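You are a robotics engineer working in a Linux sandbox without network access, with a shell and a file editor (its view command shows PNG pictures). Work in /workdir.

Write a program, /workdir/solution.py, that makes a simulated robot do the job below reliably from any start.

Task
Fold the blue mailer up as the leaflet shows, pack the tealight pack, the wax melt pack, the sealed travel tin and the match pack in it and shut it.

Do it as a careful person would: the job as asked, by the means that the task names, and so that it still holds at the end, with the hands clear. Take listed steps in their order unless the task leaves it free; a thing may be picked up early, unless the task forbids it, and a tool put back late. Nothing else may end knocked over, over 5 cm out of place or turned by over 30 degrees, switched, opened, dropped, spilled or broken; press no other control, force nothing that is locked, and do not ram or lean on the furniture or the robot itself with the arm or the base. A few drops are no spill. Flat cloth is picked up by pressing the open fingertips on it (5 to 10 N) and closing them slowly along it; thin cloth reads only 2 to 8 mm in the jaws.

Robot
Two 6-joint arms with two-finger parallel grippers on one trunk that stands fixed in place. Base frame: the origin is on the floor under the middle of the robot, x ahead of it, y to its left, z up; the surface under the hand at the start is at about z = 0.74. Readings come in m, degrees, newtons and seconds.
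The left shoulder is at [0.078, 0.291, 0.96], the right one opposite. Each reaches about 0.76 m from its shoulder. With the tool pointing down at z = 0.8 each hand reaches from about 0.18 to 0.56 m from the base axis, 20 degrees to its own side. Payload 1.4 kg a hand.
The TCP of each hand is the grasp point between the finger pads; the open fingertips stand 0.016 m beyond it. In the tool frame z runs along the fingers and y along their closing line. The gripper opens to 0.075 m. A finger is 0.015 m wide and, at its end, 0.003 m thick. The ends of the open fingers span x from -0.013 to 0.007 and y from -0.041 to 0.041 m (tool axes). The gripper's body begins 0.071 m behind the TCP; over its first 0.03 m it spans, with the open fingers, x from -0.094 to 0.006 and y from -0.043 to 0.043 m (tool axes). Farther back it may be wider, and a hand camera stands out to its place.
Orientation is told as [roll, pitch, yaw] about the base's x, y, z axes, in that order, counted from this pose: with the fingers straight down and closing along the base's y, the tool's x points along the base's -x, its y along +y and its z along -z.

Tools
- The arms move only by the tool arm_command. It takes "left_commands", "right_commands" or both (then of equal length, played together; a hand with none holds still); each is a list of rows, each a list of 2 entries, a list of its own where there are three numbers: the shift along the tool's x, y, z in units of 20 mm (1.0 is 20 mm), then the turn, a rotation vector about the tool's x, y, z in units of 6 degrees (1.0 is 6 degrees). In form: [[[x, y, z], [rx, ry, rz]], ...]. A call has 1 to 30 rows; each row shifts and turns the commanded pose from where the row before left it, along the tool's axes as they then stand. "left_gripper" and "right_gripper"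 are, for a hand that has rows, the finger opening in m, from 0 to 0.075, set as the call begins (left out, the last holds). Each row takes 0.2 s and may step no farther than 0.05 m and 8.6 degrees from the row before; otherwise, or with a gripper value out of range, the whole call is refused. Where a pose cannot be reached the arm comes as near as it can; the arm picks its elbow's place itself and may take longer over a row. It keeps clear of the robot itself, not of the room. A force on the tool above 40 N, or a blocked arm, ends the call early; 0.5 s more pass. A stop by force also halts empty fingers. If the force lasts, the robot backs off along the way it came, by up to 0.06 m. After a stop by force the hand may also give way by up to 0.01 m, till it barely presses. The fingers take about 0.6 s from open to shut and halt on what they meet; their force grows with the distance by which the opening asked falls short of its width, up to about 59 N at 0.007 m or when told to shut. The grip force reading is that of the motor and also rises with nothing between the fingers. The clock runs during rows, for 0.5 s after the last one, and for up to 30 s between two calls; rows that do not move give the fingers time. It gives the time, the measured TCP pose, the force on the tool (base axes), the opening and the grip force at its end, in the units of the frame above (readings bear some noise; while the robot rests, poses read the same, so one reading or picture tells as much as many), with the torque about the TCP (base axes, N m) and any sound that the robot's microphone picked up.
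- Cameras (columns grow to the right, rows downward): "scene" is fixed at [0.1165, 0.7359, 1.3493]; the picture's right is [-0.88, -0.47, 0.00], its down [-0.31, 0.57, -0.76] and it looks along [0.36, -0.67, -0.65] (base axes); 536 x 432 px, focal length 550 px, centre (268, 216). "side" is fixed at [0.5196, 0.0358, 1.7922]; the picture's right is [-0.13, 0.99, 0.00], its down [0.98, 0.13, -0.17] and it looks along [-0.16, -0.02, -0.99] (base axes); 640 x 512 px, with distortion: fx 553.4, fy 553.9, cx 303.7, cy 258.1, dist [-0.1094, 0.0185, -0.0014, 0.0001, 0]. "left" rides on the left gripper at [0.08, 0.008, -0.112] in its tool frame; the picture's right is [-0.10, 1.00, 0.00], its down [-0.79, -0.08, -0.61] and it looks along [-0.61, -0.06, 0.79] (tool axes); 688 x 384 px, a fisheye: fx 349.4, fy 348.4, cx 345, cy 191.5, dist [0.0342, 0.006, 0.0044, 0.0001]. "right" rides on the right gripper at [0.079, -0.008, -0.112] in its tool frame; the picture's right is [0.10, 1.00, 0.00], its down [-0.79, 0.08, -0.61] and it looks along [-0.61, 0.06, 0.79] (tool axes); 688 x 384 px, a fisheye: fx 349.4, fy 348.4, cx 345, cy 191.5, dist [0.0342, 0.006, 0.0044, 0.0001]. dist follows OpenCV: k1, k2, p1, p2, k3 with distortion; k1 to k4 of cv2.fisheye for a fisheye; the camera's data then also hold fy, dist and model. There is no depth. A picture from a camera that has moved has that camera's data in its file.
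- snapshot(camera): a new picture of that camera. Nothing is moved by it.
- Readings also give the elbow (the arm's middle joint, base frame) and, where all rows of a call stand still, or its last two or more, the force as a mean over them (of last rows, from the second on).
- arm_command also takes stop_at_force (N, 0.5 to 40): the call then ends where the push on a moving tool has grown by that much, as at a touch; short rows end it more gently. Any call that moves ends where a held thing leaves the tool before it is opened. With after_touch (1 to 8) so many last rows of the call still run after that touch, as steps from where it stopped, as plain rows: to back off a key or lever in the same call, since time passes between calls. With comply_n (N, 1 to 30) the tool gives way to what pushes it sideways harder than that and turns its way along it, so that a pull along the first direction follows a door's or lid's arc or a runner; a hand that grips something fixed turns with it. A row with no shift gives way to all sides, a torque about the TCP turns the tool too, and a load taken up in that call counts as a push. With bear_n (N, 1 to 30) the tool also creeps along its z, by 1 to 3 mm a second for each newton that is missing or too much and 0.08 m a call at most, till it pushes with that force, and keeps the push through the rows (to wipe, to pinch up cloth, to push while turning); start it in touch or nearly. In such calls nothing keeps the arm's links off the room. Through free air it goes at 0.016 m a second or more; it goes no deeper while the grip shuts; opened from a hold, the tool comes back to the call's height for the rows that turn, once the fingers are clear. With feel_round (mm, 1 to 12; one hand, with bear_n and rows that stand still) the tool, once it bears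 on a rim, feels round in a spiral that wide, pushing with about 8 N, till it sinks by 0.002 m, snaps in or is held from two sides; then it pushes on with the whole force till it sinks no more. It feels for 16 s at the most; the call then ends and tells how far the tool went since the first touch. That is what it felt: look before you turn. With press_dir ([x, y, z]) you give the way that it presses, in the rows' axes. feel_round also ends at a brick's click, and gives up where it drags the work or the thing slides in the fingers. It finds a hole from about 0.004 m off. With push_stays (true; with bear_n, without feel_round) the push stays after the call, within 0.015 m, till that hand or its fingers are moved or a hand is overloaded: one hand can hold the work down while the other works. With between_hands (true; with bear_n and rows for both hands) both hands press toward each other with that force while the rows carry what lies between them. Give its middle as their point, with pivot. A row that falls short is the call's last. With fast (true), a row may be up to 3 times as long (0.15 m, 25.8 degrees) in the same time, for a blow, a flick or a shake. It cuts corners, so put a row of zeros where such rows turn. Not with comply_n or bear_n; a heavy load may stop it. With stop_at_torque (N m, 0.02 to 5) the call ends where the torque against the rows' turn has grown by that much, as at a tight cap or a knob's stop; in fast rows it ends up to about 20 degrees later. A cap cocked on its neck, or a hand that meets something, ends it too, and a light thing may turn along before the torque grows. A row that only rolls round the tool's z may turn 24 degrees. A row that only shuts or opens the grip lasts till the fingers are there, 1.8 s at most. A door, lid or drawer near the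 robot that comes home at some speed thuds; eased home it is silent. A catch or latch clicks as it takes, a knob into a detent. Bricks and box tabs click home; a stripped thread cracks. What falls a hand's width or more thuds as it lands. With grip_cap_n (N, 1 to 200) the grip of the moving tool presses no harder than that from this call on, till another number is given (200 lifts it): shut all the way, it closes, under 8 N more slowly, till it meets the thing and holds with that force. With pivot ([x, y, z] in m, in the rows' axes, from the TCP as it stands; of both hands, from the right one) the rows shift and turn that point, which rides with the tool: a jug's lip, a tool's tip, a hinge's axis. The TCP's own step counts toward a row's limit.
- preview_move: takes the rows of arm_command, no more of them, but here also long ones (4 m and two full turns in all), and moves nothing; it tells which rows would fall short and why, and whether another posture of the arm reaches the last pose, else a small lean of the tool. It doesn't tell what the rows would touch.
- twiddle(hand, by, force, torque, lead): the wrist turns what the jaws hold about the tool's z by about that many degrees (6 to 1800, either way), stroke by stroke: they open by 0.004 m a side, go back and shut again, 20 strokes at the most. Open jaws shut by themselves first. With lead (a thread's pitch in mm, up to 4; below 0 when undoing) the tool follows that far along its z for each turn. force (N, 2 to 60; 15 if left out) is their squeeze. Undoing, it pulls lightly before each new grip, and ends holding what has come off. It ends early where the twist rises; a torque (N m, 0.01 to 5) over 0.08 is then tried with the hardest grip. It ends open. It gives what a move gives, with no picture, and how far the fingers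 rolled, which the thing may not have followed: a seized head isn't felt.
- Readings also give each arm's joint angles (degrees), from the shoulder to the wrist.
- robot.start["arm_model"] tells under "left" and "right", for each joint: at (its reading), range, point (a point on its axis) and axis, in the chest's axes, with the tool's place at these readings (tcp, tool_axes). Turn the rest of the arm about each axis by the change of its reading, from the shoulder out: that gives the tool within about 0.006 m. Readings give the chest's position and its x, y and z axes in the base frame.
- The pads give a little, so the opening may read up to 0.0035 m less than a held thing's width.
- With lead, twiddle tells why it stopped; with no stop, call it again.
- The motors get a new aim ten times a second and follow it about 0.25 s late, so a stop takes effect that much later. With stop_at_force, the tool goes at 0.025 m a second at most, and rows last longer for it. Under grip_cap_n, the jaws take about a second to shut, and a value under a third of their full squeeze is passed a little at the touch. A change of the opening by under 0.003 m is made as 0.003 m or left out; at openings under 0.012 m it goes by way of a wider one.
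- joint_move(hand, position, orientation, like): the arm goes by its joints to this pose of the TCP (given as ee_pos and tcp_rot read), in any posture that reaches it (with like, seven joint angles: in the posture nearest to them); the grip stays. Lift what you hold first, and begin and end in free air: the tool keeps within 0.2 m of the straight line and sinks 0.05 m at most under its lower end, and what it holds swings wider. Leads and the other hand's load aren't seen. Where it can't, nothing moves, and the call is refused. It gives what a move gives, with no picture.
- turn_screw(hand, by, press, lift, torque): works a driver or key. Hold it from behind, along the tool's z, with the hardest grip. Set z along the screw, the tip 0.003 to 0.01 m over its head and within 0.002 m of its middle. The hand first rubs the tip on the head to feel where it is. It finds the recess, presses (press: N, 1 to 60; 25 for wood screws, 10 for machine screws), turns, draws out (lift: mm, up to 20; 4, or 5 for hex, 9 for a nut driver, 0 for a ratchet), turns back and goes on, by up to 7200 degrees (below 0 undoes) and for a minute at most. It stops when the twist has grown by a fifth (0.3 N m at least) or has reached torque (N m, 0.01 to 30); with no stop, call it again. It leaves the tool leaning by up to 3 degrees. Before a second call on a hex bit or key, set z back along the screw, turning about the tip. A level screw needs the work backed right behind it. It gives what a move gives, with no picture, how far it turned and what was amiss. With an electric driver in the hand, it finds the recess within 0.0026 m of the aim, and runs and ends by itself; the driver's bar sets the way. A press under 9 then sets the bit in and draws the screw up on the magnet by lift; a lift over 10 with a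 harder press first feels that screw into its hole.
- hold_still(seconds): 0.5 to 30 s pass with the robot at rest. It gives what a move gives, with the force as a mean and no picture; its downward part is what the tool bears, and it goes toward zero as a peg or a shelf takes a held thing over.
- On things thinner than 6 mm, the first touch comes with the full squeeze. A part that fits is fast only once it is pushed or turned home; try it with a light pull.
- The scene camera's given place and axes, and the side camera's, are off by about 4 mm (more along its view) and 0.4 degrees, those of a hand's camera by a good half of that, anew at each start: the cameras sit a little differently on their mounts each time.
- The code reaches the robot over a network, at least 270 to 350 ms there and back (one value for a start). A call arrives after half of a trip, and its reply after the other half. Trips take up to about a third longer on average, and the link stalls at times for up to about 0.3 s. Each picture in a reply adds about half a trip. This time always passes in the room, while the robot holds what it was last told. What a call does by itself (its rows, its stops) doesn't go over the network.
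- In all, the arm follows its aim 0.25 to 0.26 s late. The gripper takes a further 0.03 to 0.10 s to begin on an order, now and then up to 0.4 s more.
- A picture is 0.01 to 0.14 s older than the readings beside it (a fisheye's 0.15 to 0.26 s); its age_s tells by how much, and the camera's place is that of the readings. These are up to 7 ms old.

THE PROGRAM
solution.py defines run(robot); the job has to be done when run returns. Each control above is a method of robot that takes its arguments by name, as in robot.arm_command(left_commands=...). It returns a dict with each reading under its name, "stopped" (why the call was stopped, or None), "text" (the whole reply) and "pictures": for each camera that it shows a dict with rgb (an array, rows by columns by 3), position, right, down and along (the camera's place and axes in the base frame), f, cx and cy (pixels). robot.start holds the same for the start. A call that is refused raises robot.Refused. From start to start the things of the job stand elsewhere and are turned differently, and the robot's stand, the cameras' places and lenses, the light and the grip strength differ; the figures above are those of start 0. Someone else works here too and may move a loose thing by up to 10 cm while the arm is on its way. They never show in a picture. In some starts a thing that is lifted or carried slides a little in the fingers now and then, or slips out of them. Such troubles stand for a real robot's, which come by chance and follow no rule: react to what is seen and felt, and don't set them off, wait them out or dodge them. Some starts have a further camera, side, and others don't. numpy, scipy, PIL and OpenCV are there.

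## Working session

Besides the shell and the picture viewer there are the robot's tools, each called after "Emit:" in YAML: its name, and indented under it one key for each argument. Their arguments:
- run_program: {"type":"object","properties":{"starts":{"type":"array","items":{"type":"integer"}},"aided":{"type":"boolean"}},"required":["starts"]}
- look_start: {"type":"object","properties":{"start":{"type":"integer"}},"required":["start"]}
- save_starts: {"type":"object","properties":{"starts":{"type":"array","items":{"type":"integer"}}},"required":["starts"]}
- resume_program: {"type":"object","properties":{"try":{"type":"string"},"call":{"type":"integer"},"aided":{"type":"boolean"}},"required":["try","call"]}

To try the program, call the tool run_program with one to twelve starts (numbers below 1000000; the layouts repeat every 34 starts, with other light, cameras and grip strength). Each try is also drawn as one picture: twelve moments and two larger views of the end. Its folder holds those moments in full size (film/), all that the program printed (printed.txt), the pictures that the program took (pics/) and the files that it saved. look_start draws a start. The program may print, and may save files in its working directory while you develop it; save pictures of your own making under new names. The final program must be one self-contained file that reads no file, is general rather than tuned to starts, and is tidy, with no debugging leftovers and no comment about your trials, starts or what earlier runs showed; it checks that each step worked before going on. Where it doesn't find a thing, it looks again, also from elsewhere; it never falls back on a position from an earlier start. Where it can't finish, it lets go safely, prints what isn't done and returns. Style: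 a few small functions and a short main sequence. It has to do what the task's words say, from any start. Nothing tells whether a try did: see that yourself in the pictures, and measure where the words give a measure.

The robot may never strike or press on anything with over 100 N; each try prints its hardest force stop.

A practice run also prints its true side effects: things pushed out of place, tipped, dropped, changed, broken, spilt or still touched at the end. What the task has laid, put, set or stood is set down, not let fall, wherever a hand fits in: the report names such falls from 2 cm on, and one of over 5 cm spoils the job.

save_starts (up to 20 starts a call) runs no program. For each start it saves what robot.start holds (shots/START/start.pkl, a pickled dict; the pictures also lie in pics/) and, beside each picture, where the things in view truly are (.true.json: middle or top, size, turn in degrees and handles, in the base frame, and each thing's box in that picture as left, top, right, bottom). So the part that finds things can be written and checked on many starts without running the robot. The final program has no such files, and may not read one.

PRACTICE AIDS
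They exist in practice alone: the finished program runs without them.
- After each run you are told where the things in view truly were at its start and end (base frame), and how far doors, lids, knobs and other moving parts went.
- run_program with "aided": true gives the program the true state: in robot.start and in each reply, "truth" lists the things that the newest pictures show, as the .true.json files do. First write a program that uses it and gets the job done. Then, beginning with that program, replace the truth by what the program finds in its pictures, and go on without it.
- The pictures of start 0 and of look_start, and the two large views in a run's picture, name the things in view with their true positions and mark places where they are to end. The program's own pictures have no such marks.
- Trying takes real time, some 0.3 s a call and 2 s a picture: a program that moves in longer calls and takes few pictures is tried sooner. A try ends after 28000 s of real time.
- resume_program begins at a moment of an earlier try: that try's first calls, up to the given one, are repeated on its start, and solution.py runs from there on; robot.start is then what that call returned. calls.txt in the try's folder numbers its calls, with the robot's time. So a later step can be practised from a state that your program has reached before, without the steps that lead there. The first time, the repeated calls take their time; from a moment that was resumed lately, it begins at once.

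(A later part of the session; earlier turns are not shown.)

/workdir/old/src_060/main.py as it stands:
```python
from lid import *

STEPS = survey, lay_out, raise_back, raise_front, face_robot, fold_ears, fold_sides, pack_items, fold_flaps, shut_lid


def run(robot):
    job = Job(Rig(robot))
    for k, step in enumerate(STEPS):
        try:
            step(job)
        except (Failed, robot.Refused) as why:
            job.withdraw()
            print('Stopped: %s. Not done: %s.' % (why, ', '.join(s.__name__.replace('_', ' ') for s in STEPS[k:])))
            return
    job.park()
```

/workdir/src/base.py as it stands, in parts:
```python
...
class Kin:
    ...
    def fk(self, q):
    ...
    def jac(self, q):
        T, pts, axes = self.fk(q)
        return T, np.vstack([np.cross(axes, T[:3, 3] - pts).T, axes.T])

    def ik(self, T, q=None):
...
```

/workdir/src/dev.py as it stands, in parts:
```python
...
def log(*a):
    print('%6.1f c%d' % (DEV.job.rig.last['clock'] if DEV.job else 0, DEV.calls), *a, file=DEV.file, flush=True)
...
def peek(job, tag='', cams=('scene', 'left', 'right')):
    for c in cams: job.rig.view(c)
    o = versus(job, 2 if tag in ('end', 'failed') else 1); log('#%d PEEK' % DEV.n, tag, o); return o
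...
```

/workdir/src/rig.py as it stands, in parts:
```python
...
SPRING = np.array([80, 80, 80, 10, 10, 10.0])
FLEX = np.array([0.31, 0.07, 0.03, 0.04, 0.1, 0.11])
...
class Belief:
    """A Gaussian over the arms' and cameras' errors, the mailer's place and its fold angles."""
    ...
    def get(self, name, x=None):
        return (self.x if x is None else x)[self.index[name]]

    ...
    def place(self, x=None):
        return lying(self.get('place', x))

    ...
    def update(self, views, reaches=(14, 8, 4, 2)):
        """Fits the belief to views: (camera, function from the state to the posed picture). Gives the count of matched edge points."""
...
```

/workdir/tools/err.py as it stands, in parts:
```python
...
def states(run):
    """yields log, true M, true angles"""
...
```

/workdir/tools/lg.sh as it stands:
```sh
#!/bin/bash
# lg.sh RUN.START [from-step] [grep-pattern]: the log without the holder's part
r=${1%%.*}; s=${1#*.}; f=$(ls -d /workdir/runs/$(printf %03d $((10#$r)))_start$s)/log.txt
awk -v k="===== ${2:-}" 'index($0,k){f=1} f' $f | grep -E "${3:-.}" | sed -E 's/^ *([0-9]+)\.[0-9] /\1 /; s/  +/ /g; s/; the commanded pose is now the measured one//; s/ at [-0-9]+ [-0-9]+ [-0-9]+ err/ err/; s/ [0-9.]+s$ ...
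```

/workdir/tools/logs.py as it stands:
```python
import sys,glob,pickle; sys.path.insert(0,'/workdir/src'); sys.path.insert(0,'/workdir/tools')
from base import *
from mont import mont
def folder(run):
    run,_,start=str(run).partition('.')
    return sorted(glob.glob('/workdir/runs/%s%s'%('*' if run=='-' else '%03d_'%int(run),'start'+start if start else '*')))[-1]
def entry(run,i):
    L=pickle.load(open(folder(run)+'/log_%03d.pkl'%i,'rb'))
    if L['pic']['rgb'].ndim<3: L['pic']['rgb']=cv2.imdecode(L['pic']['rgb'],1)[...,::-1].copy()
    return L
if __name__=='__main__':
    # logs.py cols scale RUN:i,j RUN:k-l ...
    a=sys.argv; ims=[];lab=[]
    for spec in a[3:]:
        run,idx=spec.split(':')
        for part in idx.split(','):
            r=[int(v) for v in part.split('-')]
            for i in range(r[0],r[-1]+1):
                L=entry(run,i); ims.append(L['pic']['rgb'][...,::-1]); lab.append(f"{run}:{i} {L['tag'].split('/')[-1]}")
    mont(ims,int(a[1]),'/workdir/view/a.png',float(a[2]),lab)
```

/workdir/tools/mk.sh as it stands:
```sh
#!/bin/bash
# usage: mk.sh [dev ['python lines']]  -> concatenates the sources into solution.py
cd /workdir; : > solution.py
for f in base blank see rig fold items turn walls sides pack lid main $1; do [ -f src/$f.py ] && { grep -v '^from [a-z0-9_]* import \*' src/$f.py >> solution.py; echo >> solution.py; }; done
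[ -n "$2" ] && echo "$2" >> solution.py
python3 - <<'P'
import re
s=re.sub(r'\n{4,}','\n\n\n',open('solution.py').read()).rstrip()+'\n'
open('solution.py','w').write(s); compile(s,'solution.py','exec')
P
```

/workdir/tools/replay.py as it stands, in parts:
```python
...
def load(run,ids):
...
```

```bash
cd /workdir; ls runs/066_start{1,11,5,4,12,13}/state_{shut,fold_f,pack}*; tools/mk.sh dev 'DEV.resume="066"; DEV.peeks=("bring_lid_down","press_lid"); DEV.cams=("scene","right")'
```

```text
runs/066_start1/state_fold_flaps_c422.pkl
runs/066_start1/state_pack_items_c342.pkl
runs/066_start1/state_shut_lid_c510.pkl
runs/066_start11/state_fold_flaps_c477.pkl
runs/066_start11/state_pack_items_c362.pkl
runs/066_start11/state_shut_lid_c552.pkl
runs/066_start12/state_fold_flaps_c395.pkl
runs/066_start12/state_pack_items_c291.pkl
runs/066_start12/state_shut_lid_c484.pkl
runs/066_start13/state_fold_flaps_c356.pkl
runs/066_start13/state_pack_items_c276.pkl
runs/066_start13/state_shut_lid_c444.pkl
runs/066_start4/state_fold_flaps_c376.pkl
runs/066_start4/state_pack_items_c296.pkl
runs/066_start4/state_shut_lid_c464.pkl
runs/066_start5/state_fold_flaps_c385.pkl
runs/066_start5/state_pack_items_c305.pkl
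runs/066_start5/state_shut_lid_c473.pkl
```

Emit:
resume_program:
  try: "066_start1"
  call: 510
  aided: true

```text
start 1: the program ran to its end; ended at 941 s after 49 calls; force stops 0; side effects: none; picture: runs/067_start1/film.png
truly, at the start (base frame, m): blue mailer middle [0.404, 0.16, 0.741], turned 165.0 degrees; tealight pack middle [0.368, 0.424, 0.749], turned -6.0 degrees; blue mailer inside top [0.403, 0.156, 0.743], turned 165.0 degrees; wax melt pack middle [0.461, 0.346, 0.749], turned -92.0 degrees; sealed travel tin middle [0.395, -0.284, 0.75], turned 174.0 degrees; match pack middle [0.491, -0.186, 0.748], turned -36.0 degrees; blue mailer right front ear middle [0.315, 0.274, 0.741], turned to -0.0 degrees (shut 90.0, open 0.0); blue mailer front wall middle [0.427, 0.245, 0.741], turned to 0.0 degrees (shut 90.0, open 0.0); blue mailer right outer wall middle [0.286, 0.192, 0.741], turned to -0.0 degrees (shut 90.0, open 0.0); blue mailer right lid wing middle [0.258, 0.018, 0.741], turned to 0.0 degrees (shut 90.0, open 0.0); blue mailer right wall top middle [0.255, 0.201, 0.741], turned to 0.0 degrees (shut 90.0, open 0.0); blue mailer lid middle [0.358, -0.008, 0.741], turned to -0.0 degrees (shut 90.0, open 0.0); blue mailer tuck flap middle [0.337, -0.088, 0.741], turned to -0.0 degrees (shut 90.0, open 0.0); blue mailer right inner wall middle [0.224, 0.209, 0.741], turned to 0.0 degrees (shut 90.0, open 0.0); blue mailer left front ear middle [0.539, 0.213, 0.741], turned to -0.0 degrees (shut 90.0, open 0.0); blue mailer right back ear middle [0.27, 0.107, 0.741], turned to 0.0 degrees (shut 90.0, open 0.0)
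truly, at the end (base frame, m): blue mailer middle [0.358, 0.007, 0.741], turned -92.0 degrees; tealight pack middle [0.389, 0.038, 0.752], turned -94.0 degrees; blue mailer inside top [0.362, 0.006, 0.743], turned -92.0 degrees; wax melt pack middle [0.337, 0.039, 0.752], turned -93.0 degrees; sealed travel tin middle [0.385, -0.038, 0.753], turned -137.0 degrees; match pack middle [0.327, -0.033, 0.751], turned 89.0 degrees; blue votive cup middle [0.34, -0.46, 0.766], turned -90.0 degrees; white votive cup middle [0.44, -0.46, 0.766], turned -90.0 degrees; blue mailer left lid wing middle [0.373, 0.087, 0.841], turned to 91.9 degrees (shut 90.0, open 0.0); blue mailer left wall top middle [0.361, 0.097, 0.8], turned to 80.3 degrees (shut 90.0, open 0.0); blue mailer right lid wing middle [0.367, -0.075, 0.841], turned to 91.8 degrees (shut 90.0, open 0.0); blue mailer left outer wall middle [0.361, 0.1, 0.771], turned to 89.6 degrees (shut 90.0, open 0.0); green votive cup middle [0.34, -0.56, 0.766], turned -90.0 degrees; blue mailer right wall top middle [0.354, -0.084, 0.8], turned to 80.3 degrees (shut 90.0, open 0.0); blue mailer left inner wall middle [0.361, 0.093, 0.772], turned to 98.8 degrees (shut 90.0, open 0.0); blue mailer right outer wall middle [0.354, -0.087, 0.771], turned to 89.6 degrees (shut 90.0, open 0.0)
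truly, parts that move: blue mailer right front ear turns from 90 (shut) to 0 (open) degrees: -0 at the start, -29.9 to 166.1 on the way, 89.6 at the end; blue mailer front wall turns from 90 (shut) to 0 (open) degrees: 0 at the start, 0 to 147.6 on the way, 89.4 at the end; blue mailer right outer wall turns from 90 (shut) to 0 (open) degrees: -0 at the start, -0 to 90.6 on the way, 89.6 at the end; blue mailer right lid wing turns from 90 (shut) to 0 (open) degrees: 0 at the start, 0 to 172 on the way, 91.8 at the end; blue mailer right wall top turns from 90 (shut) to 0 (open) degrees: 0 at the start, 0 to 98.7 on the way, 80.3 at the end; blue mailer lid turns from 90 (shut) to 0 (open) degrees: -0 at the start, -20.1 to 69.5 on the way, 28.5 at the end; blue mailer tuck flap turns from 90 (shut) to 0 (open) degrees: -0 at the start, -0.2 to 130.3 on the way, 70.1 at the end; blue mailer right inner wall turns from 90 (shut) to 0 (open) degrees: 0 at the start, 0 to 111.7 on the way, 98.9 at the end
resumed shut_lid 510 clock 886.9 886.9 ee off 0.0003
FAILED in shut_lid at 936.5 the lid does not stay shut
```

```bash
cd /workdir; ls runs | tail -2; W=190 tools/lg.sh 67.1
```

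```text
066_start9
067_start1
886 c510 ===== shut_lid
888 c511 bring_lid_down | L 192 -16 191 e 2 4 1 F -0.2 0.1 -0.9 w45.5
888 c513 #2 PEEK err 0 3 1 outerL=90(90) topL=80(80) innerL=99(99) wingL=89(92) outerR=89(90) topR=80(80) innerR=99(99) fearR=90(90) bearR=90(90) wingR=86(92)
892 c514 hover | R -128 -51 93 e -3 0 3 F 4.9 1.6 -1.1 w0.0
892 c517 #5 LOOK hover n472 ag0.94 err 0 3 1 front=93(90) wingR=87(92)
896 c518 steady | R -90 -49 64 e -10 2 4 F 10.2 1.6 -8.4 w0.0
896 c521 #8 LOOK steady n419 ag0.94 err -0 2 1 back=90(90) wingR=87(92)
901 c522 bring_lid_down | L -1 55 231 e 2 -2 4 F -0.0 0.3 -1.2 w45.5 | R -91 -49 63 e -8 3 3 F 8.1 1.1 -8.2 w0.0
901 c524 #10 PEEK err -0 2 1 tuck=56(57)
905 c525 bring_lid_down | L 2 23 150 e 5 2 -4 F 0.0 1.6 -3.9 w45.5 | R -91 -48 63 e -8 3 3 F 7.6 -0.1 -8.2 w0.0
905 c527 #12 PEEK err -0 2 1 lid=-1(10) tuck=56(112)
909 c528 bring_lid_down | L 2 12 133 e 5 12 -2 F 0.1 -0.1 -3.7 w44.7 | R -90 -49 63 e -7 3 3 F 7.5 0.4 -8.1 w0.0
909 c530 #14 PEEK err 1 1 0 lid=-1(17) tuck=56(124)
912 c531 bring_lid_down | L 3 -1 121 e 6 12 4 F -1.2 -0.4 -4.6 w38.3 | R -90 -49 63 e -7 2 3 F 7.3 0.8 -8.1 w0.0
912 c533 #16 PEEK err 2 0 -1 lid=-1(30) tuck=56(130)
916 c534 bring_lid_down | R -171 -52 94 e -1 -1 4 F 1.7 0.4 -0.8 w0.0
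916 c536 #18 PEEK err 2 0 0
919 c537 bring_lid_down | L 2 -19 101 e 6 6 3 F -1.5 0.7 -4.5 w38.3
919 c539 #20 PEEK err 2 0 0 lid=-1(49) fearL=90(90)
921 c540 bring_lid_down | L 2 -27 89 e 5 2 3 F -2.7 3.0 -6.5 w38.3
921 c542 #22 PEEK err 3 1 -1 lid=-1(59) tuck=56(126)
924 c543 bring_lid_down | L 2 -33 74 e 6 -0 1 F -2.8 4.6 -7.0 w38.3
924 c545 #24 PEEK err 3 1 -1 lid=-1(70)
927 c546 press_lid | L -1 -9 114 e 2 37 26 F -4.6 -2.4 -10.0 w63.5
927 c548 #26 PEEK err 4 4 -1 lid=-1(30) tuck=56(98)
932 c549 press_lid | L 2 -30 180 e 5 1 -4 F 0.3 -0.5 0.9 w65.0
932 c551 #28 PEEK err 36 -2 -1 tuck=56(70)
936 c552 fly | L 321 -132 174 e 3 -1 -1 F 0.0 -0.0 1.1 w65.0 | R -345 -98 175 e -4 -1 0 F 0.2 0.3 -0.5 w0.0
936 c556 #32 LOOK shut_lid n578 ag0.95 err 1 2 1
936 c556 FAILED the lid does not stay shut
936 c559 #35 PEEK failed err 1 2 1 front=93(?) back=90(?) lid=28(?) tuck=71(?) outerL=90(90) topL=80(80) innerL=99(99) fearL=90(?) bearL=90(?) wingL=90(92) outerR=89(90) topR=80(80) innerR=9
```

```bash
cd /workdir; cat tools/dry.py | head -50; cat > /tmp/w1.py <<'E'
import sys,pickle,glob; sys.path.insert(0,'/workdir/src'); sys.path.insert(0,'/workdir/tools')
from main import *
import re
def stream(f):
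    with open(f,'rb') as f:
        while f.peek(1): yield pickle.load(f)
def tips(d):
    rows=[l for l in open(d+'/log.txt') if re.search(r'bring_lid_down +\| L|press_lid +\| L',l)]
    St={S['calls']:S for S in stream(d+'/states.pkl')}
    for l in rows:
        c=int(l.split()[1][1:]); m=re.search(r'\| L (\S+) (\S+) (\S+) e (\S+) (\S+) (\S+) F (\S+) (\S+) (\S+) w(\S+)',l); v=[float(a) for a in m.groups()]
        if abs(v[0])>50 or v[2]>170: continue
        S=St[c]; cmd,_,_,k=S['H']['L']; K=Kin.__new__(Kin); K.__dict__.update(k)
        # orientation: command corrected by the arm's errors, sprung by the position gap
        B=Belief(); B.x=S['x']; e=B.get('left'); q=K.ik(cmd)[0]; T,J=K.jac(q); A=J[:3].T+np.cross(J[3:].T,T[:3,:3]@[0,0,0.015])
        M=B.place()@np.diag([-1,1,1,1]); F=M[:3,:3]@np.array(v[6:9]); dq=A@F/SPRING
        R=cv2.Rodrigues(e[9:])[0]@K.fk(q-dq*(1+FLEX)+e[:6])[0][:3,:3]; R=M[:3,:3].T@R
        yax=R[:,1]*np.sign(R[1,1]); P=np.array(v[:3])+R[:,0]*4
        b,f=P+yax*v[9]/2,P-yax*v[9]/2
        H=np.array([59-1.25,58+1.25]); d=b[1:]-H; r=np.linalg.norm(d)
        phi=np.degrees(np.arctan2(-d[0],d[1])+1.25/r); C=H+114.4*np.array([-np.sin(np.radians(phi)),np.cos(np.radians(phi))])
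        g=f[1:]-C; s=np.linalg.norm(g); th=np.degrees(np.arctan2(-g[0],g[1])+1.25/s)%360-phi
        print(' c%d tilt %.0f phi %.0f theta %.0f  onlid %.0f ontuck %.0f  F %.1f %.1f w%.0f'%(c,np.degrees(np.arctan2(yax[2],yax[1])),phi,th,114.4-r,s,v[7],v[8],v[9]))
for d in sys.argv[1:]:
    print(d); tips('/workdir/runs/'+d)
E
python3 /tmp/w1.py 067_start1 066_start5 066_start4 066_start12 066_start13
```

```text
"""Dry run of the steps with ideal arms: prints clearances per move.  usage: from dry import *; job=make(x,y,yaw,**angles); step(job)"""
import sys; sys.path.insert(0,'/workdir/tools')
from model import *
import inspect, fold, items, pack
from lid import *
SHOW=[]
def commanded(h,sp):
    T=sp[0]; K=KIN[h]; q,m=K.ik(T); tau=K.jac(q)[1].T@sum(np.r_[F,np.cross(P-T[:3,3],F)] for F,P in zip(sp[1::2],sp[2::2])); s=tau/SPRING
    return K.fk(q+(1+FLEX)*s/max(1,np.degrees(abs(s).max())/13))[0], np.degrees(abs(s).max())
def bodygap(P):
    v=np.vstack([v for n,v in P if n not in('upper','fore')]); a,b=v[:,0]-.16,v[:,2]-.875
    return round(1000*np.where((a>0)|(b>0),np.hypot(np.maximum(a,0),np.maximum(b,0)),np.maximum(a,b)).min())
def stand(x,y,a): return ('stand',apply(lying([x,y,np.radians(a)]),np.array([[h*.5+d,w,h*.866] for h in (0,.3) for w in (-.207,.207) for d in (0,.01)])))
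STANDS=[stand(.591,.103,12),stand(.591,-.103,-12),stand(.6,-.055,-10),stand(.6,.055,10)]
class DryHand:
    def __init__(s,h,T): s.h=h; s.kin=KIN[h]; s.sp=(T,np.zeros(3),T[:3,3]); s.w=75; s.name=NAME[h]; s.item=0
    def true(s): return s.sp[0]
    def push(s): return s.sp[1]
    def opening(s): return max(s.w,s.item)
    reaches=Hand.reaches
class Dry:
    def __init__(s,x,y,yaw,**ang):
        s.belief=Belief(); s.belief.reset('place',[x,y,np.radians(yaw)],0.001); s.on=True; s.quiet=False; s.worst={}; s.n=0; s.draw=set(); s.views=((0,35),(90,5),(0,89)); s.clicks=0; s.fixed=[]
        for k,v in ang.items(): s.belief.reset(k,v,1)
        s.hands={h:DryHand(h,PARK[h]) for h in 'LR'}
    def mailer(s): return mailer_parts(s.belief.place(),s.belief.angles())
    def move(s,grip=None,**o):
        paths={h:o[h] if isinstance(o[h],list) else [o[h]] for h in 'LR' if h in o}
        paths={h:[a if isinstance(a,tuple) else (a,np.zeros(3),a[:3,3]) for a in p] for h,p in paths.items()}
        for h,w in (grip or {}).items(): s.hands[h].w=w
        s.n+=1; worst={}
        fr=[f for f in inspect.stack()[1:] if f.function not in('work','help','hold','let_go','sweep','pinch','bear','heel','go')][0]
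        if fr.function=='latch_side': s.clicks+=0.6
        def note(k,v,tag=''):
            if k not in worst or v<worst[k][0]: worst[k]=(v,tag)
        for i in range(max([len(p) for p in paths.values()]+[0])):
            A={h:s.hands[h].sp for h in 'LR'}; B={h:paths[h][min(i,len(paths[h])-1)] if h in paths else A[h] for h in 'LR'}
            g=[apart(A[h][0],B[h][0]) for h in 'LR']; k=int(max(1,*[np.ceil(max(d/0.03,a/20)) for d,a in g]))
            for j in range(k):
                t=(j+1)/k
                for h in 'LR': s.hands[h].sp=(blend(A[h][0],B[h][0],t),A[h][1]*(1-t)+B[h][1]*t,A[h][2]*(1-t)+B[h][2]*t,*B[h][3:])
                if not s.on: continue
                G=s.mailer(); P={};C={}
                for h in 'LR':
                    H=s.hands[h]; w=H.opening()/1000; P[h],q,m=arm_parts(h,H.sp[0],w); C[h]=P[h]
                    if np.abs(H.sp[1]).max()>0:
                        c,sprung=commanded(h,H.sp); C[h],q,m2=arm_parts(h,c,w); m=min(m,m2); note(h+' spring',-round(sprung))
                    if h in paths:
                        note(h+' ik',round(m),'@%d'%i); note(h+' body',bodygap(C[h])); note(h+' low',*lowest(P[h]))
                        for d,a,b in clearance(P[h],STANDS,0.03)[:1]: note(h+' stand',d,a+'@%d'%i)
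067_start1
 c525 tilt 1 phi 8 theta 115  onlid 25 ontuck 48  F 1.6 -3.9 w46
 c528 tilt 2 phi 19 theta 123  onlid 38 ontuck 49  F -0.1 -3.7 w45
 c531 tilt 12 phi 33 theta 128  onlid 40 ontuck 43  F -0.4 -4.6 w38
 c537 tilt 25 phi 52 theta 125  onlid 39 ontuck 39  F 0.7 -4.5 w38
 c540 tilt 32 phi 62 theta 122  onlid 37 ontuck 37  F 3.0 -6.5 w38
 c543 tilt 39 phi 72 theta 118  onlid 36 ontuck 34  F 4.6 -7.0 w38
 c546 tilt 5 phi 34 theta 110  onlid 49 ontuck 58  F -2.4 -10.0 w64
066_start5
 c484 tilt -1 phi 7 theta 109  onlid 20 ontuck 46  F 2.8 -5.7 w45
 c485 tilt -3 phi 35 theta 108  onlid 38 ontuck 36  F 2.9 -3.4 w45
 c486 tilt 6 phi 55 theta 101  onlid 34 ontuck 25  F 2.5 -2.4 w40
 c488 tilt 21 phi 67 theta 111  onlid 38 ontuck 28  F 0.9 -0.3 w40
 c489 tilt 29 phi 74 theta 106  onlid 35 ontuck 27  F 0.9 -0.5 w40
 c490 tilt 37 phi 81 theta 109  onlid 36 ontuck 29  F 0.7 -0.7 w40
 c491 tilt -0 phi 72 theta 49  onlid 44 ontuck 25  F -1.0 -1.8 w64
 c492 tilt -5 phi 89 theta -12  onlid 42 ontuck 23  F -0.8 -13.7 w64
 c525 tilt -2 phi 17 theta 110  onlid 29 ontuck 44  F 2.9 -3.3 w46
 c526 tilt -2 phi 38 theta 110  onlid 39 ontuck 35  F 1.8 -2.4 w45
 c528 tilt 9 phi 53 theta 115  onlid 38 ontuck 28  F 0.5 -1.8 w38
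 c530 tilt 22 phi 68 theta 109  onlid 35 ontuck 27  F -0.6 0.5 w38
 c531 tilt 30 phi 76 theta 106  onlid 34 ontuck 26  F -1.3 1.1 w38
 c532 tilt 39 phi 78 theta 110  onlid 35 ontuck 32  F -0.6 -1.3 w40
 c533 tilt -1 phi 81 theta 18  onlid 35 ontuck 30  F -1.3 0.7 w64
 c534 tilt -5 phi 93 theta -17  onlid 33 ontuck 32  F -0.9 -12.6 w64
066_start4
 c475 tilt -1 phi 9 theta 109  onlid 22 ontuck 46  F 2.0 -4.8 w46
 c476 tilt 0 phi 27 theta 117  onlid 38 ontuck 43  F 0.7 -3.3 w45
 c477 tilt 10 phi 41 theta 122  onlid 39 ontuck 38  F -0.5 -3.0 w39
 c479 tilt 24 phi 56 theta 121  onlid 39 ontuck 37  F -0.3 -2.4 w39
 c480 tilt 32 phi 63 theta 120  onlid 37 ontuck 37  F 0.1 -3.3 w39
 c481 tilt 39 phi 72 theta 118  onlid 37 ontuck 36  F 1.7 -4.5 w39
 c482 tilt 1 phi 68 theta 62  onlid 44 ontuck 28  F -1.9 -1.9 w64
 c483 tilt -3 phi 93 theta -16  onlid 38 ontuck 26  F -3.3 -9.0 w64
066_start12
 c495 tilt 0 phi 8 theta 113  onlid 23 ontuck 47  F 1.7 -4.0 w45
 c496 tilt 2 phi 21 theta 119  onlid 36 ontuck 47  F 0.1 -4.1 w46
 c497 tilt 11 phi 35 theta 127  onlid 40 ontuck 42  F -0.6 -4.0 w39
 c499 tilt 25 phi 50 theta 125  onlid 39 ontuck 41  F -0.0 -4.0 w39
 c500 tilt 32 phi 59 theta 120  onlid 36 ontuck 38  F 3.4 -7.6 w39
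 c501 tilt 39 phi 71 theta 117  onlid 35 ontuck 35  F 4.7 -7.5 w39
 c502 tilt 1 phi 71 theta 48  onlid 40 ontuck 29  F -1.2 -2.6 w64
 c503 tilt -4 phi 93 theta -15  onlid 35 ontuck 30  F -2.1 -10.6 w64
066_start13
 c455 tilt -1 phi 12 theta 108  onlid 23 ontuck 44  F 2.8 -4.2 w45
 c456 tilt -2 phi 35 theta 106  onlid 36 ontuck 36  F 2.1 -2.7 w45
 c457 tilt 8 phi 49 theta 108  onlid 35 ontuck 31  F 1.5 -3.2 w41
 c459 tilt 22 phi 63 theta 103  onlid 32 ontuck 30  F 1.4 -2.8 w41
 c460 tilt 30 phi 70 theta 100  onlid 30 ontuck 30  F 2.9 -4.2 w41
 c461 tilt 38 phi 78 theta 98  onlid 29 ontuck 30  F 3.6 -4.5 w41
 c462 tilt -2 phi 79 theta 16  onlid 27 ontuck 36  F -0.1 -1.2 w63
 c463 tilt -5 phi 93 theta -14  onlid 27 ontuck 37  F -0.5 -12.0 w63
```

```bash
cd /workdir
for s in 6 4 11; do echo == $s; W=150 tools/lg.sh 66.$s fold_flaps | awk '/release/{exit} {print}' | grep -E 'sweep' | sed -E 's/ sweep//; s/ w[0-9.]+//g'; done; echo; W=140 tools/lg.sh 66.6 fold_flaps | grep -A40 WITHDRAW | grep -E 'LOOK|!!|felt' | head -40
```

```text
== 6
788 c417 | L -69 60 94 e -2 2 2 F -1.8 3.5 -8.5 | R 34 90 212 e 2 -10 -5 F -0.3 -3.6 0.5
790 c418 | L -70 60 94 e -3 2 2 F -0.2 3.0 -7.1 | R 34 88 213 e 2 -2 -3 F 0.4 -2.9 -0.5
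791 c419 | L -70 60 95 e -3 3 2 F 0.5 2.7 -6.2 | R 34 85 215 e 2 4 1 F 0.0 -2.9 -1.5
793 c420 | L -70 60 94 e -3 2 2 F 0.3 2.5 -4.5 | R 34 80 214 e 2 8 5 F -0.3 -3.5 -3.2
794 c421 | L -70 60 95 e -2 2 3 F -0.5 2.0 -2.3 | R 35 75 211 e 3 6 4 F -1.2 -3.8 -5.0
796 c422 | L -70 61 94 e -3 3 2 F -0.5 1.4 0.2 | R 39 41 184 e 7 -24 -17 F -1.7 -0.5 -4.3
798 c423 | L -70 61 95 e -3 3 3 F 1.5 1.5 -2.6 | R 41 42 163 e 9 -18 -30 F -0.0 0.7 0.6
800 c424 | L -71 61 94 e -3 3 2 F 2.2 2.6 -8.8 | R 33 56 181 e 1 -2 -2 F -0.3 0.5 0.4
801 c425 | L -70 60 94 e -3 3 2 F 1.7 2.1 -8.9 | R 34 56 175 e 2 -2 3 F -1.3 0.4 -0.6
802 c426 | L -70 60 94 e -3 3 2 F 2.1 1.8 -7.3 | R 35 57 167 e 3 -2 -2 F -1.0 0.7 -0.7
== 4
738 c403 | L -65 59 99 e 3 -1 6 F -4.0 0.4 -7.4 | R 31 85 212 e -0 -6 -5 F 0.4 -5.0 1.3
740 c404 | L -66 59 98 e 3 -1 6 F -3.0 0.8 -5.7 | R 32 81 212 e -0 -0 -4 F 0.8 -5.7 0.2
741 c405 | L -65 59 98 e 3 -2 5 F -2.9 0.8 -3.4 | R 32 75 212 e -0 3 -1 F 0.6 -6.1 -1.7
743 c406 | L -65 59 98 e 3 -2 5 F -2.5 0.7 -1.2 | R 32 65 204 e 0 1 -3 F 0.1 -4.9 -3.1
744 c407 | L -66 58 98 e 3 -2 5 F -2.1 -0.8 -0.1 | R 31 55 193 e -1 -2 -6 F 0.9 -3.8 -3.0
745 c408 | L -67 59 97 e 2 -2 5 F -0.7 -1.3 -1.2 | R 31 52 190 e -1 -1 -1 F -0.9 -1.2 -3.6
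747 c409 | L -67 59 97 e 1 -1 5 F 0.5 -1.5 -1.4 | R 31 51 182 e -1 -0 1 F -1.0 -0.2 -4.0
748 c410 | L -66 58 97 e 3 -2 5 F 0.6 -2.3 -1.1 | R 32 54 175 e 1 2 5 F -1.9 1.1 -4.9
749 c411 | L -66 58 96 e 2 -2 4 F 1.1 -2.7 -0.3 | R 32 56 170 e 1 3 3 F -1.1 1.1 -4.9
750 c412 | L -66 58 96 e 2 -2 4 F 1.0 -2.9 -0.1 | R 32 56 169 e 1 3 2 F -1.0 1.3 -4.8
== 11
867 c490 | L -69 59 90 e -2 -0 -3 F -3.4 1.9 -7.6 | R 31 91 214 e -1 -9 -3 F 0.6 -3.9 0.4
869 c491 | L -69 59 89 e -3 0 -3 F -2.4 1.1 -6.0 | R 31 89 215 e -1 -2 -2 F 0.8 -3.2 -0.5
870 c492 | L -70 59 89 e -3 0 -3 F -1.7 0.8 -4.8 | R 31 85 215 e -1 4 1 F 0.9 -3.5 -1.5
871 c493 | L -70 58 90 e -3 -0 -3 F -1.5 0.6 -3.3 | R 31 81 216 e -1 8 6 F 0.2 -3.7 -3.5
873 c494 | L -70 58 89 e -3 -0 -3 F -2.2 0.6 -0.7 | R 31 70 208 e -1 0 2 F 0.4 -4.0 -4.7
874 c495 | L -70 59 90 e -3 0 -3 F -1.3 -0.5 0.9 | R 31 57 192 e -1 -7 -7 F 1.3 -2.4 -4.1
875 c496 | L -70 59 89 e -3 -0 -3 F -0.1 -0.8 -0.5 | R 34 50 182 e 2 -10 -8 F -0.4 0.6 -3.8
876 c497 | L -68 58 89 e -2 -1 -3 F 0.2 -1.1 -1.6 | R 33 57 180 e 1 -1 -0 F -0.6 0.9 -4.2
878 c498 | L -68 58 90 e -2 -1 -2 F 0.8 -1.8 -1.2 | R 31 63 178 e -1 4 9 F -1.3 1.4 -5.5
879 c499 | L -69 58 89 e -2 -1 -3 F 1.2 -2.3 0.9 | R 32 62 172 e -0 3 3 F -0.8 1.9 -5.8
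880 c500 | L -69 58 89 e -2 -1 -3 F 1.1 -2.9 1.5 | R 34 59 166 e 2 1 -3 F -0.2 1.8 -5.3

885 c478 !! WITHDRAW a flap of the lid does not stay folded
889 c482 !! withdraw left hand out of reach, approached as far as the arm can: row 3 (row 3: joint 6 at its end (1 is at the shoulder); shor
894 c485 !! withdraw right hand out of reach, approached as far as the arm can: row 11 (row 11: joint 4 at its end (1 is at the shoulder); s
906 c493 #150 LOOK regain n741 ag0.93 err -9 -0 0 wingL=85(93)
914 c498 #153 LOOK hover n437 ag0.96 err -9 0 0 front=93(90) wingL=85(93)
927 c507 #156 LOOK face_robot n473 ag0.95 err -9 -0 0
933 c511 #159 LOOK clamp_lid n394 ag0.94 err -9 -0 -0 wingL=85(93)
944 c518 #162 LOOK swing n292 ag0.95 err -10 1 -1 tuck=40(28) wingL=85(93)
944 c518 !! WITHDRAW the right hand cannot reach that far
951 c522 !! withdraw right hand out of reach, approached as far as the arm can: row 9 (row 9: joint 4 at its end (1 is at the shoulder); sho
970 c533 #167 LOOK regain n758 ag0.92 err -9 1 -0 wingL=85(93)
978 c538 #170 LOOK hover n389 ag0.97 err -9 0 -0 wingL=85(93)
992 c547 #173 LOOK face_robot n467 ag0.96 err -9 -0 0 wingL=85(93)
996 c551 #176 LOOK clamp_lid n383 ag0.93 err -9 -0 0 wingL=85(74)
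1008 c558 #179 LOOK swing n179 ag0.95 err -7 8 2 wingL=85(93)
1015 c560 felt tuck 0>44.7 T-0.1
1017 c561 felt tuck 15>15.2 T-0.6
1018 c562 felt tuck 30>28.6 T-0.6
1020 c563 felt tuck 45>44.4 T-0.0
1021 c564 felt tuck 60>57.4 T0.1
1022 c565 felt tuck 75>68.5 T1.1
1024 c566 felt tuck 88>81.7 T2.3
1074 c598 !! WITHDRAW the left hand cannot reach that far
1078 c602 !! withdraw left hand out of reach, approached as far as the arm can: row 2 (row 2: joint 6 at its end (1 is at the shoulder); sho
1097 c613 #193 LOOK regain n763 ag0.94 err -9 0 0
1105 c618 #196 LOOK hover n457 ag0.96 err -10 -0 0 tuck=41(38) wingL=84(93)
1118 c627 #199 LOOK face_robot n434 ag0.95 err -10 -1 0
1125 c631 #202 LOOK clamp_lid n360 ag0.95 err -10 -1 0 wingL=85(93)
1135 c638 #205 LOOK swing n274 ag0.95 err -10 1 -0 lid=-4(-0) tuck=41(28) wingL=85(93)
1135 c638 !! WITHDRAW the right hand cannot reach that far
1142 c642 !! withdraw right hand out of reach, approached as far as the arm can: row 9 (row 9: joint 4 at its end (1 is at the shoulder); sh
```

```bash
cd /workdir; echo == 26; W=150 tools/lg.sh 66.26 fold_ears | grep -vE 'fly|joint_move|sweep|felt' | awk '/WITHDRAW/{n++} n<2' | sed -E 's/ \| L .*//' | grep -vE '^[0-9]+ c[0-9]+ [a-z_]+$' | head -80; echo == 9;  W=150 tools/lg.sh 66.9 pack_items | grep -A12 'ITEM.*sealed' | head -30; grep -h 'ITEM' runs/066_start9/log.txt | head -8 | cut -c1-200
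```

```text
== 26
274 c155 ===== fold_ears
280 c157 hover | R -31 -57 80 e -1 1 -5 F 0.5 0.0 1.2 w39.9
280 c160 #55 LOOK hover n493 ag0.98 err -4 -5 0 bearR=-23(-38)
283 c161 pinch | R -30 -59 28 e 0 -1 3 F 0.6 -0.1 -1.1 w39.9
285 c162 pinch | R -29 -58 29 e 1 -0 4 F 0.4 -0.4 -1.2 w1.9
290 c163 carry | R -80 57 28 e 4 -2 3 F -0.2 -0.4 -1.3 w1.9
291 c164 let_go | R -27 -54 29 e 3 4 4 F 0.5 -0.2 -1.5 w1.9
293 c165 let_go | R -27 -55 28 e 3 3 3 F 0.3 -0.2 -1.2 w39.9
295 c166 let_go | R -29 -57 81 e 1 1 -4 F -0.3 -0.3 2.0 w39.9
295 c169 #58 LOOK face_robot n466 ag0.97 err -5 -5 -0 back=96(91) bearR=-23(-38)
301 c171 hover | R -49 -59 83 e 1 -1 -2 F -0.4 -0.2 1.1 w39.9
301 c174 #61 LOOK hover n458 ag0.98 err -5 -5 -0
305 c175 pinch | R -48 -56 28 e 2 2 3 F 0.6 0.1 -1.4 w39.9
307 c176 pinch | R -49 -57 27 e 1 1 2 F 0.7 0.1 -1.2 w2.3
309 c177 bear | R -50 -57 27 e 0 1 2 F 0.7 0.2 -10.8 w2.3
341 c192 #64 LOOK fold_ear n424 ag0.98 err -5 -4 -0 front=93(90) bearL=102(99)
362 c202 #67 LOOK fold_ear n412 ag0.98 err -5 -5 -0 fearL=81(96)
366 c203 let_go | R -50 -59 27 e -2 2 2 F 0.6 0.2 -1.3 w2.3
367 c204 let_go | R -50 -60 27 e -1 2 2 F 0.5 0.2 -1.1 w40.3
369 c205 let_go | R -49 -62 92 e -1 -0 -3 F -0.8 -0.2 1.6 w40.3
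371 c206 stand_by | R 171 -39 107 e 1 1 -3 F 0.4 -0.5 1.6 w40.3
373 c210 #70 LOOK hover n454 ag0.98 err -5 -6 -1 front=94(82) fearL=81(96)
412 c227 #73 LOOK fold_ear n412 ag0.98 err -5 -5 -0 front=94(90) fearL=81(96) bearR=101(99)
433 c237 #76 LOOK fold_ear n419 ag0.98 err -5 -5 -0 front=94(90) fearL=81(96) fearR=80(97)
433 c237 ===== fold_sides
439 c242 #79 LOOK fold_sides n413 ag0.98 err -5 -5 -1 front=94(90) fearL=81(96) fearR=81(97)
449 c248 #82 LOOK right_back n480 ag0.98 err -5 -5 -1 front=94(90) fearL=81(96)
459 c251 roll_side | R 186 -17 9 e 1 -2 -1 F -0.3 0.2 0.4 w0.0
463 c256 #85 LOOK roll_side n413 ag0.97 err -5 -5 0 fearL=81(96) outerR=42(41) topR=8(8) innerR=7(7) fearR=80(97)
531 c283 !! WITHDRAW a side wall does not click home
531 c284 #86 PEEK failed err -11 -19 -3 front=94(89) back=92(?) lid=2(?) fearL=81(96) bearL=102(98) outerR=90(51) topR=68(42) innerR=100(66) fearR=80(
553 c298 #90 LOOK regain n814 ag0.97 err -4 -5 -0 fearL=81(96) topR=77(42) innerR=113(66) fearR=80(90)
559 c299 stand_by | R 170 -43 111 e 0 -3 1 F -0.2 -0.2 -0.1 w52.8
563 c303 #93 LOOK hover n286 ag0.98 err -5 -4 -0 front=94(82) fearL=81(96) topR=75(42) innerR=116(66) fearR=80(90)
575 c311 #96 LOOK fold_sides n288 ag0.98 err -6 -6 -1 front=90(90) fearL=81(96) topR=75(41) innerR=116(66) fearR=80(90)
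585 c317 #99 LOOK right_back n321 ag0.98 err -5 -4 -0 fearL=81(96) bearL=102(98) topR=65(41) innerR=125(66) bearR=101(88)
595 c320 roll_side | R 189 -17 8 e 4 -2 -2 F -0.8 0.5 -0.3 w0.0
599 c325 #102 LOOK roll_side n300 ag0.97 err -5 -4 0 fearL=81(96) outerR=43(50) topR=8(41) innerR=7(66) fearR=80(90) bearR=101(88)
== 9
611 c329 #100 ITEM come_over | sealed 693 -226 3 err -0 2 11
611 c329 !! WITHDRAW the right hand cannot reach that far
611 c330 #101 PEEK failed err -12 3 -5 front=90(?) back=91(?) lid=1(?) outerL=89(?) topL=80(80) innerL=99(?) fearL=90(90) bearL=90(?) outerR=90(90) to
621 c334 fly | R 326 -127 174 e -1 2 -1 F 0.3 -0.2 0.3 w74.9
621 c334 joint_move
623 c336 fly | L -334 -111 175 e -1 0 1 F 0.5 0.1 -0.5 w74.9
623 c336 joint_move
624 c341 #105 LOOK regain n734 ag0.97 err -5 2 1
628 c342 fly | R 309 -170 174 e 0 -0 -1 F -0.0 -0.0 0.9 w74.9
631 c343 hover | L -32 -56 96 e -2 2 -0 F 0.3 -0.2 -0.1 w40.1
631 c346 #108 LOOK hover n387 ag0.99 err -4 1 0 lid=-2(-4)
635 c347 pinch | L -29 -56 37 e 1 2 1 F 0.6 -0.1 -0.8 w40.1
637 c348 pinch | L -30 -57 37 e 0 1 1 F 0.6 0.1 -0.9 w2.6
--
652 c358 #112 ITEM come_over | sealed 693 -223 22 err 0 5 30
652 c358 !! WITHDRAW the right hand cannot reach that far
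652 c359 #113 PEEK failed err -7 2 -0 front=90(?) back=89(?) lid=-2(?) outerL=90(90) topL=80(80) innerL=99(99) fearL=90(?) bearL=90(?) outerR=90(90) t
662 c363 fly | R 328 -120 174 e -2 2 -1 F 0.2 -0.1 0.4 w74.9
662 c363 joint_move
664 c365 fly | L -331 -110 173 e -1 1 -2 F 0.1 -0.1 1.7 w39.6
664 c365 joint_move
666 c370 #117 LOOK regain n726 ag0.97 err -5 2 -0
670 c371 fly | L -330 -115 174 e -0 -2 -1 F 0.0 0.3 0.9 w39.6
673 c372 fly | R 230 253 64 e 1 -2 3 F 0.1 0.9 -1.0 w74.9
673 c373 #118 ITEM come_over | sealed 693 -223 5 err 0 5 13
673 c373 !! WITHDRAW the right hand cannot reach that far
673 c374 #119 PEEK failed err -5 2 -0 front=89(?) back=89(90) lid=-1(-4) outerL=90(90) topL=80(80) innerL=99(99) fearL=90(?) bearL=90(?) outerR=90(90)
683 c378 fly | R 328 -122 173 e -2 2 -1 F -0.1 -0.1 0.9 w74.9
683 c378 joint_move
686 c380 fly | L -330 -115 174 e -0 -2 -1 F 0.0 0.2 0.7 w39.6
  45.5 c31 #16 ITEM survey/seek_items  | tealig 541 193 127 err -7 5 2 | wax me 513 338 5 err -5 5 -0
  45.5 c32 #17 ITEM survey/seek_items  | sealed 683 -227 13 err -10 1 21 | match  520 -309 33 err -6 1 -1
  49.4 c34 #18 ITEM pick/come_over  | tealig 543 191 -55 err -5 3 0
  67.6 c43 #19 ITEM clear_table/put_aside  | tealig 394 338 0 err -6 4 0 | wax me 512 337 4 err -6 4 -1
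 536.3 c291 #92 ITEM pick/come_over  | tealig 392 337 -1 err -8 3 -1
 573.1 c310 #96 ITEM pick/come_over  | wax me 511 337 4 err -7 4 -1
 611.0 c329 #100 ITEM pick/come_over  | sealed 693 -226 3 err -0 2 11
 652.4 c358 #112 ITEM pick/come_over  | sealed 693 -223 22 err 0 5 30
```

```bash
cd /workdir; W=150 tools/lg.sh 66.26 fold_sides | awk '/WITHDRAW/{n++} n<1' | grep -A14 -E 'LOOK right_back' | sed -E 's/\| L [^|]*//'; echo; W=150 tools/lg.sh 66.4 fold_sides | grep -A12 -E 'LOOK right_back' | sed -E 's/\| [LR] -[^|]*//';  python3 tools/logs.py 3 0.8 66.26:80-86
```

```text
449 c248 #82 LOOK right_back n480 ag0.98 err -5 -5 -1 front=94(90) fearL=81(96)
454 c249 roll_side | R 263 -14 52 e -2 1 2 F 0.3 -0.3 0.1 w0.0
456 c250 heel 
459 c251 roll_side | R 186 -17 9 e 1 -2 -1 F -0.3 0.2 0.4 w0.0
461 c252 bear 
463 c253 roll_side | R 159 -17 72 e -5 -2 3 F -0.2 -0.2 1.4 w0.0
463 c256 #85 LOOK roll_side n413 ag0.97 err -5 -5 0 fearL=81(96) outerR=42(41) topR=8(8) innerR=7(7) fearR=80(97)
469 c257 roll_side | R 85 -5 72 e 6 10 6 F -3.9 0.1 -4.8 w45.6
471 c258 roll_side | R 67 -13 32 e -8 2 2 F 1.2 0.2 -2.9 w45.6
473 c259 latch_side | R 71 -12 30 e -8 3 6 F 0.2 1.0 -4.0 w31.5
474 c260 latch_side | R 72 -16 16 e -8 -1 2 F 0.5 0.6 -4.6 w31.5
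476 c261 latch_side | R 81 -15 16 e -7 0 4 F -0.3 1.4 -2.7 w8.7
477 c262 latch_side | R 80 -14 16 e -10 1 2 F 0.6 0.1 -0.2 w13.7
479 c263 latch_side | R 82 -14 16 e -8 1 2 F 0.4 0.4 -0.6 w9.1
482 c264 latch_side | R 80 -17 16 e -10 -2 4 F 0.2 1.2 -19.7 w8.7

426 c230 #78 LOOK right_back n317 ag0.97 err 2 -6 0 fearR=81(96)
431 c231 roll_side | L 264 -14 54 e -1 1 4 F -0.4 -0.2 -0.7 w0.0 
433 c232 heel 
436 c233 roll_side | L 186 -17 7 e 1 -2 -3 F 0.1 0.2 0.6 w0.0
438 c234 bear 
440 c235 roll_side | L 158 -16 71 e -7 -1 2 F 0.4 -0.3 2.0 w0.0 
440 c238 #81 LOOK roll_side n163 ag0.97 err 1 -5 0 outerL=43(43) topL=8(8) innerL=7(7) fearL=82(96) fearR=81(96)
446 c239 roll_side | L 79 -16 67 e -0 -1 2 F -1.6 0.6 -3.4 w46.0 
448 c240 roll_side | L 72 -15 31 e -3 -0 1 F 0.7 0.1 -3.4 w46.0 
450 c241 latch_side | L 80 -16 28 e 1 -1 4 F -0.6 1.1 -4.9 w29.6 
451 c242 latch_side | L 78 -20 13 e -2 -5 -1 F 0.2 0.3 -4.1 w32.4 
453 c243 latch_side | L 90 -18 13 e 2 -3 1 F -0.9 0.9 -1.9 w8.6 
455 c244 latch_side | L 89 -19 12 e -1 -4 -2 F -0.2 0.7 -0.3 w14.4 
```

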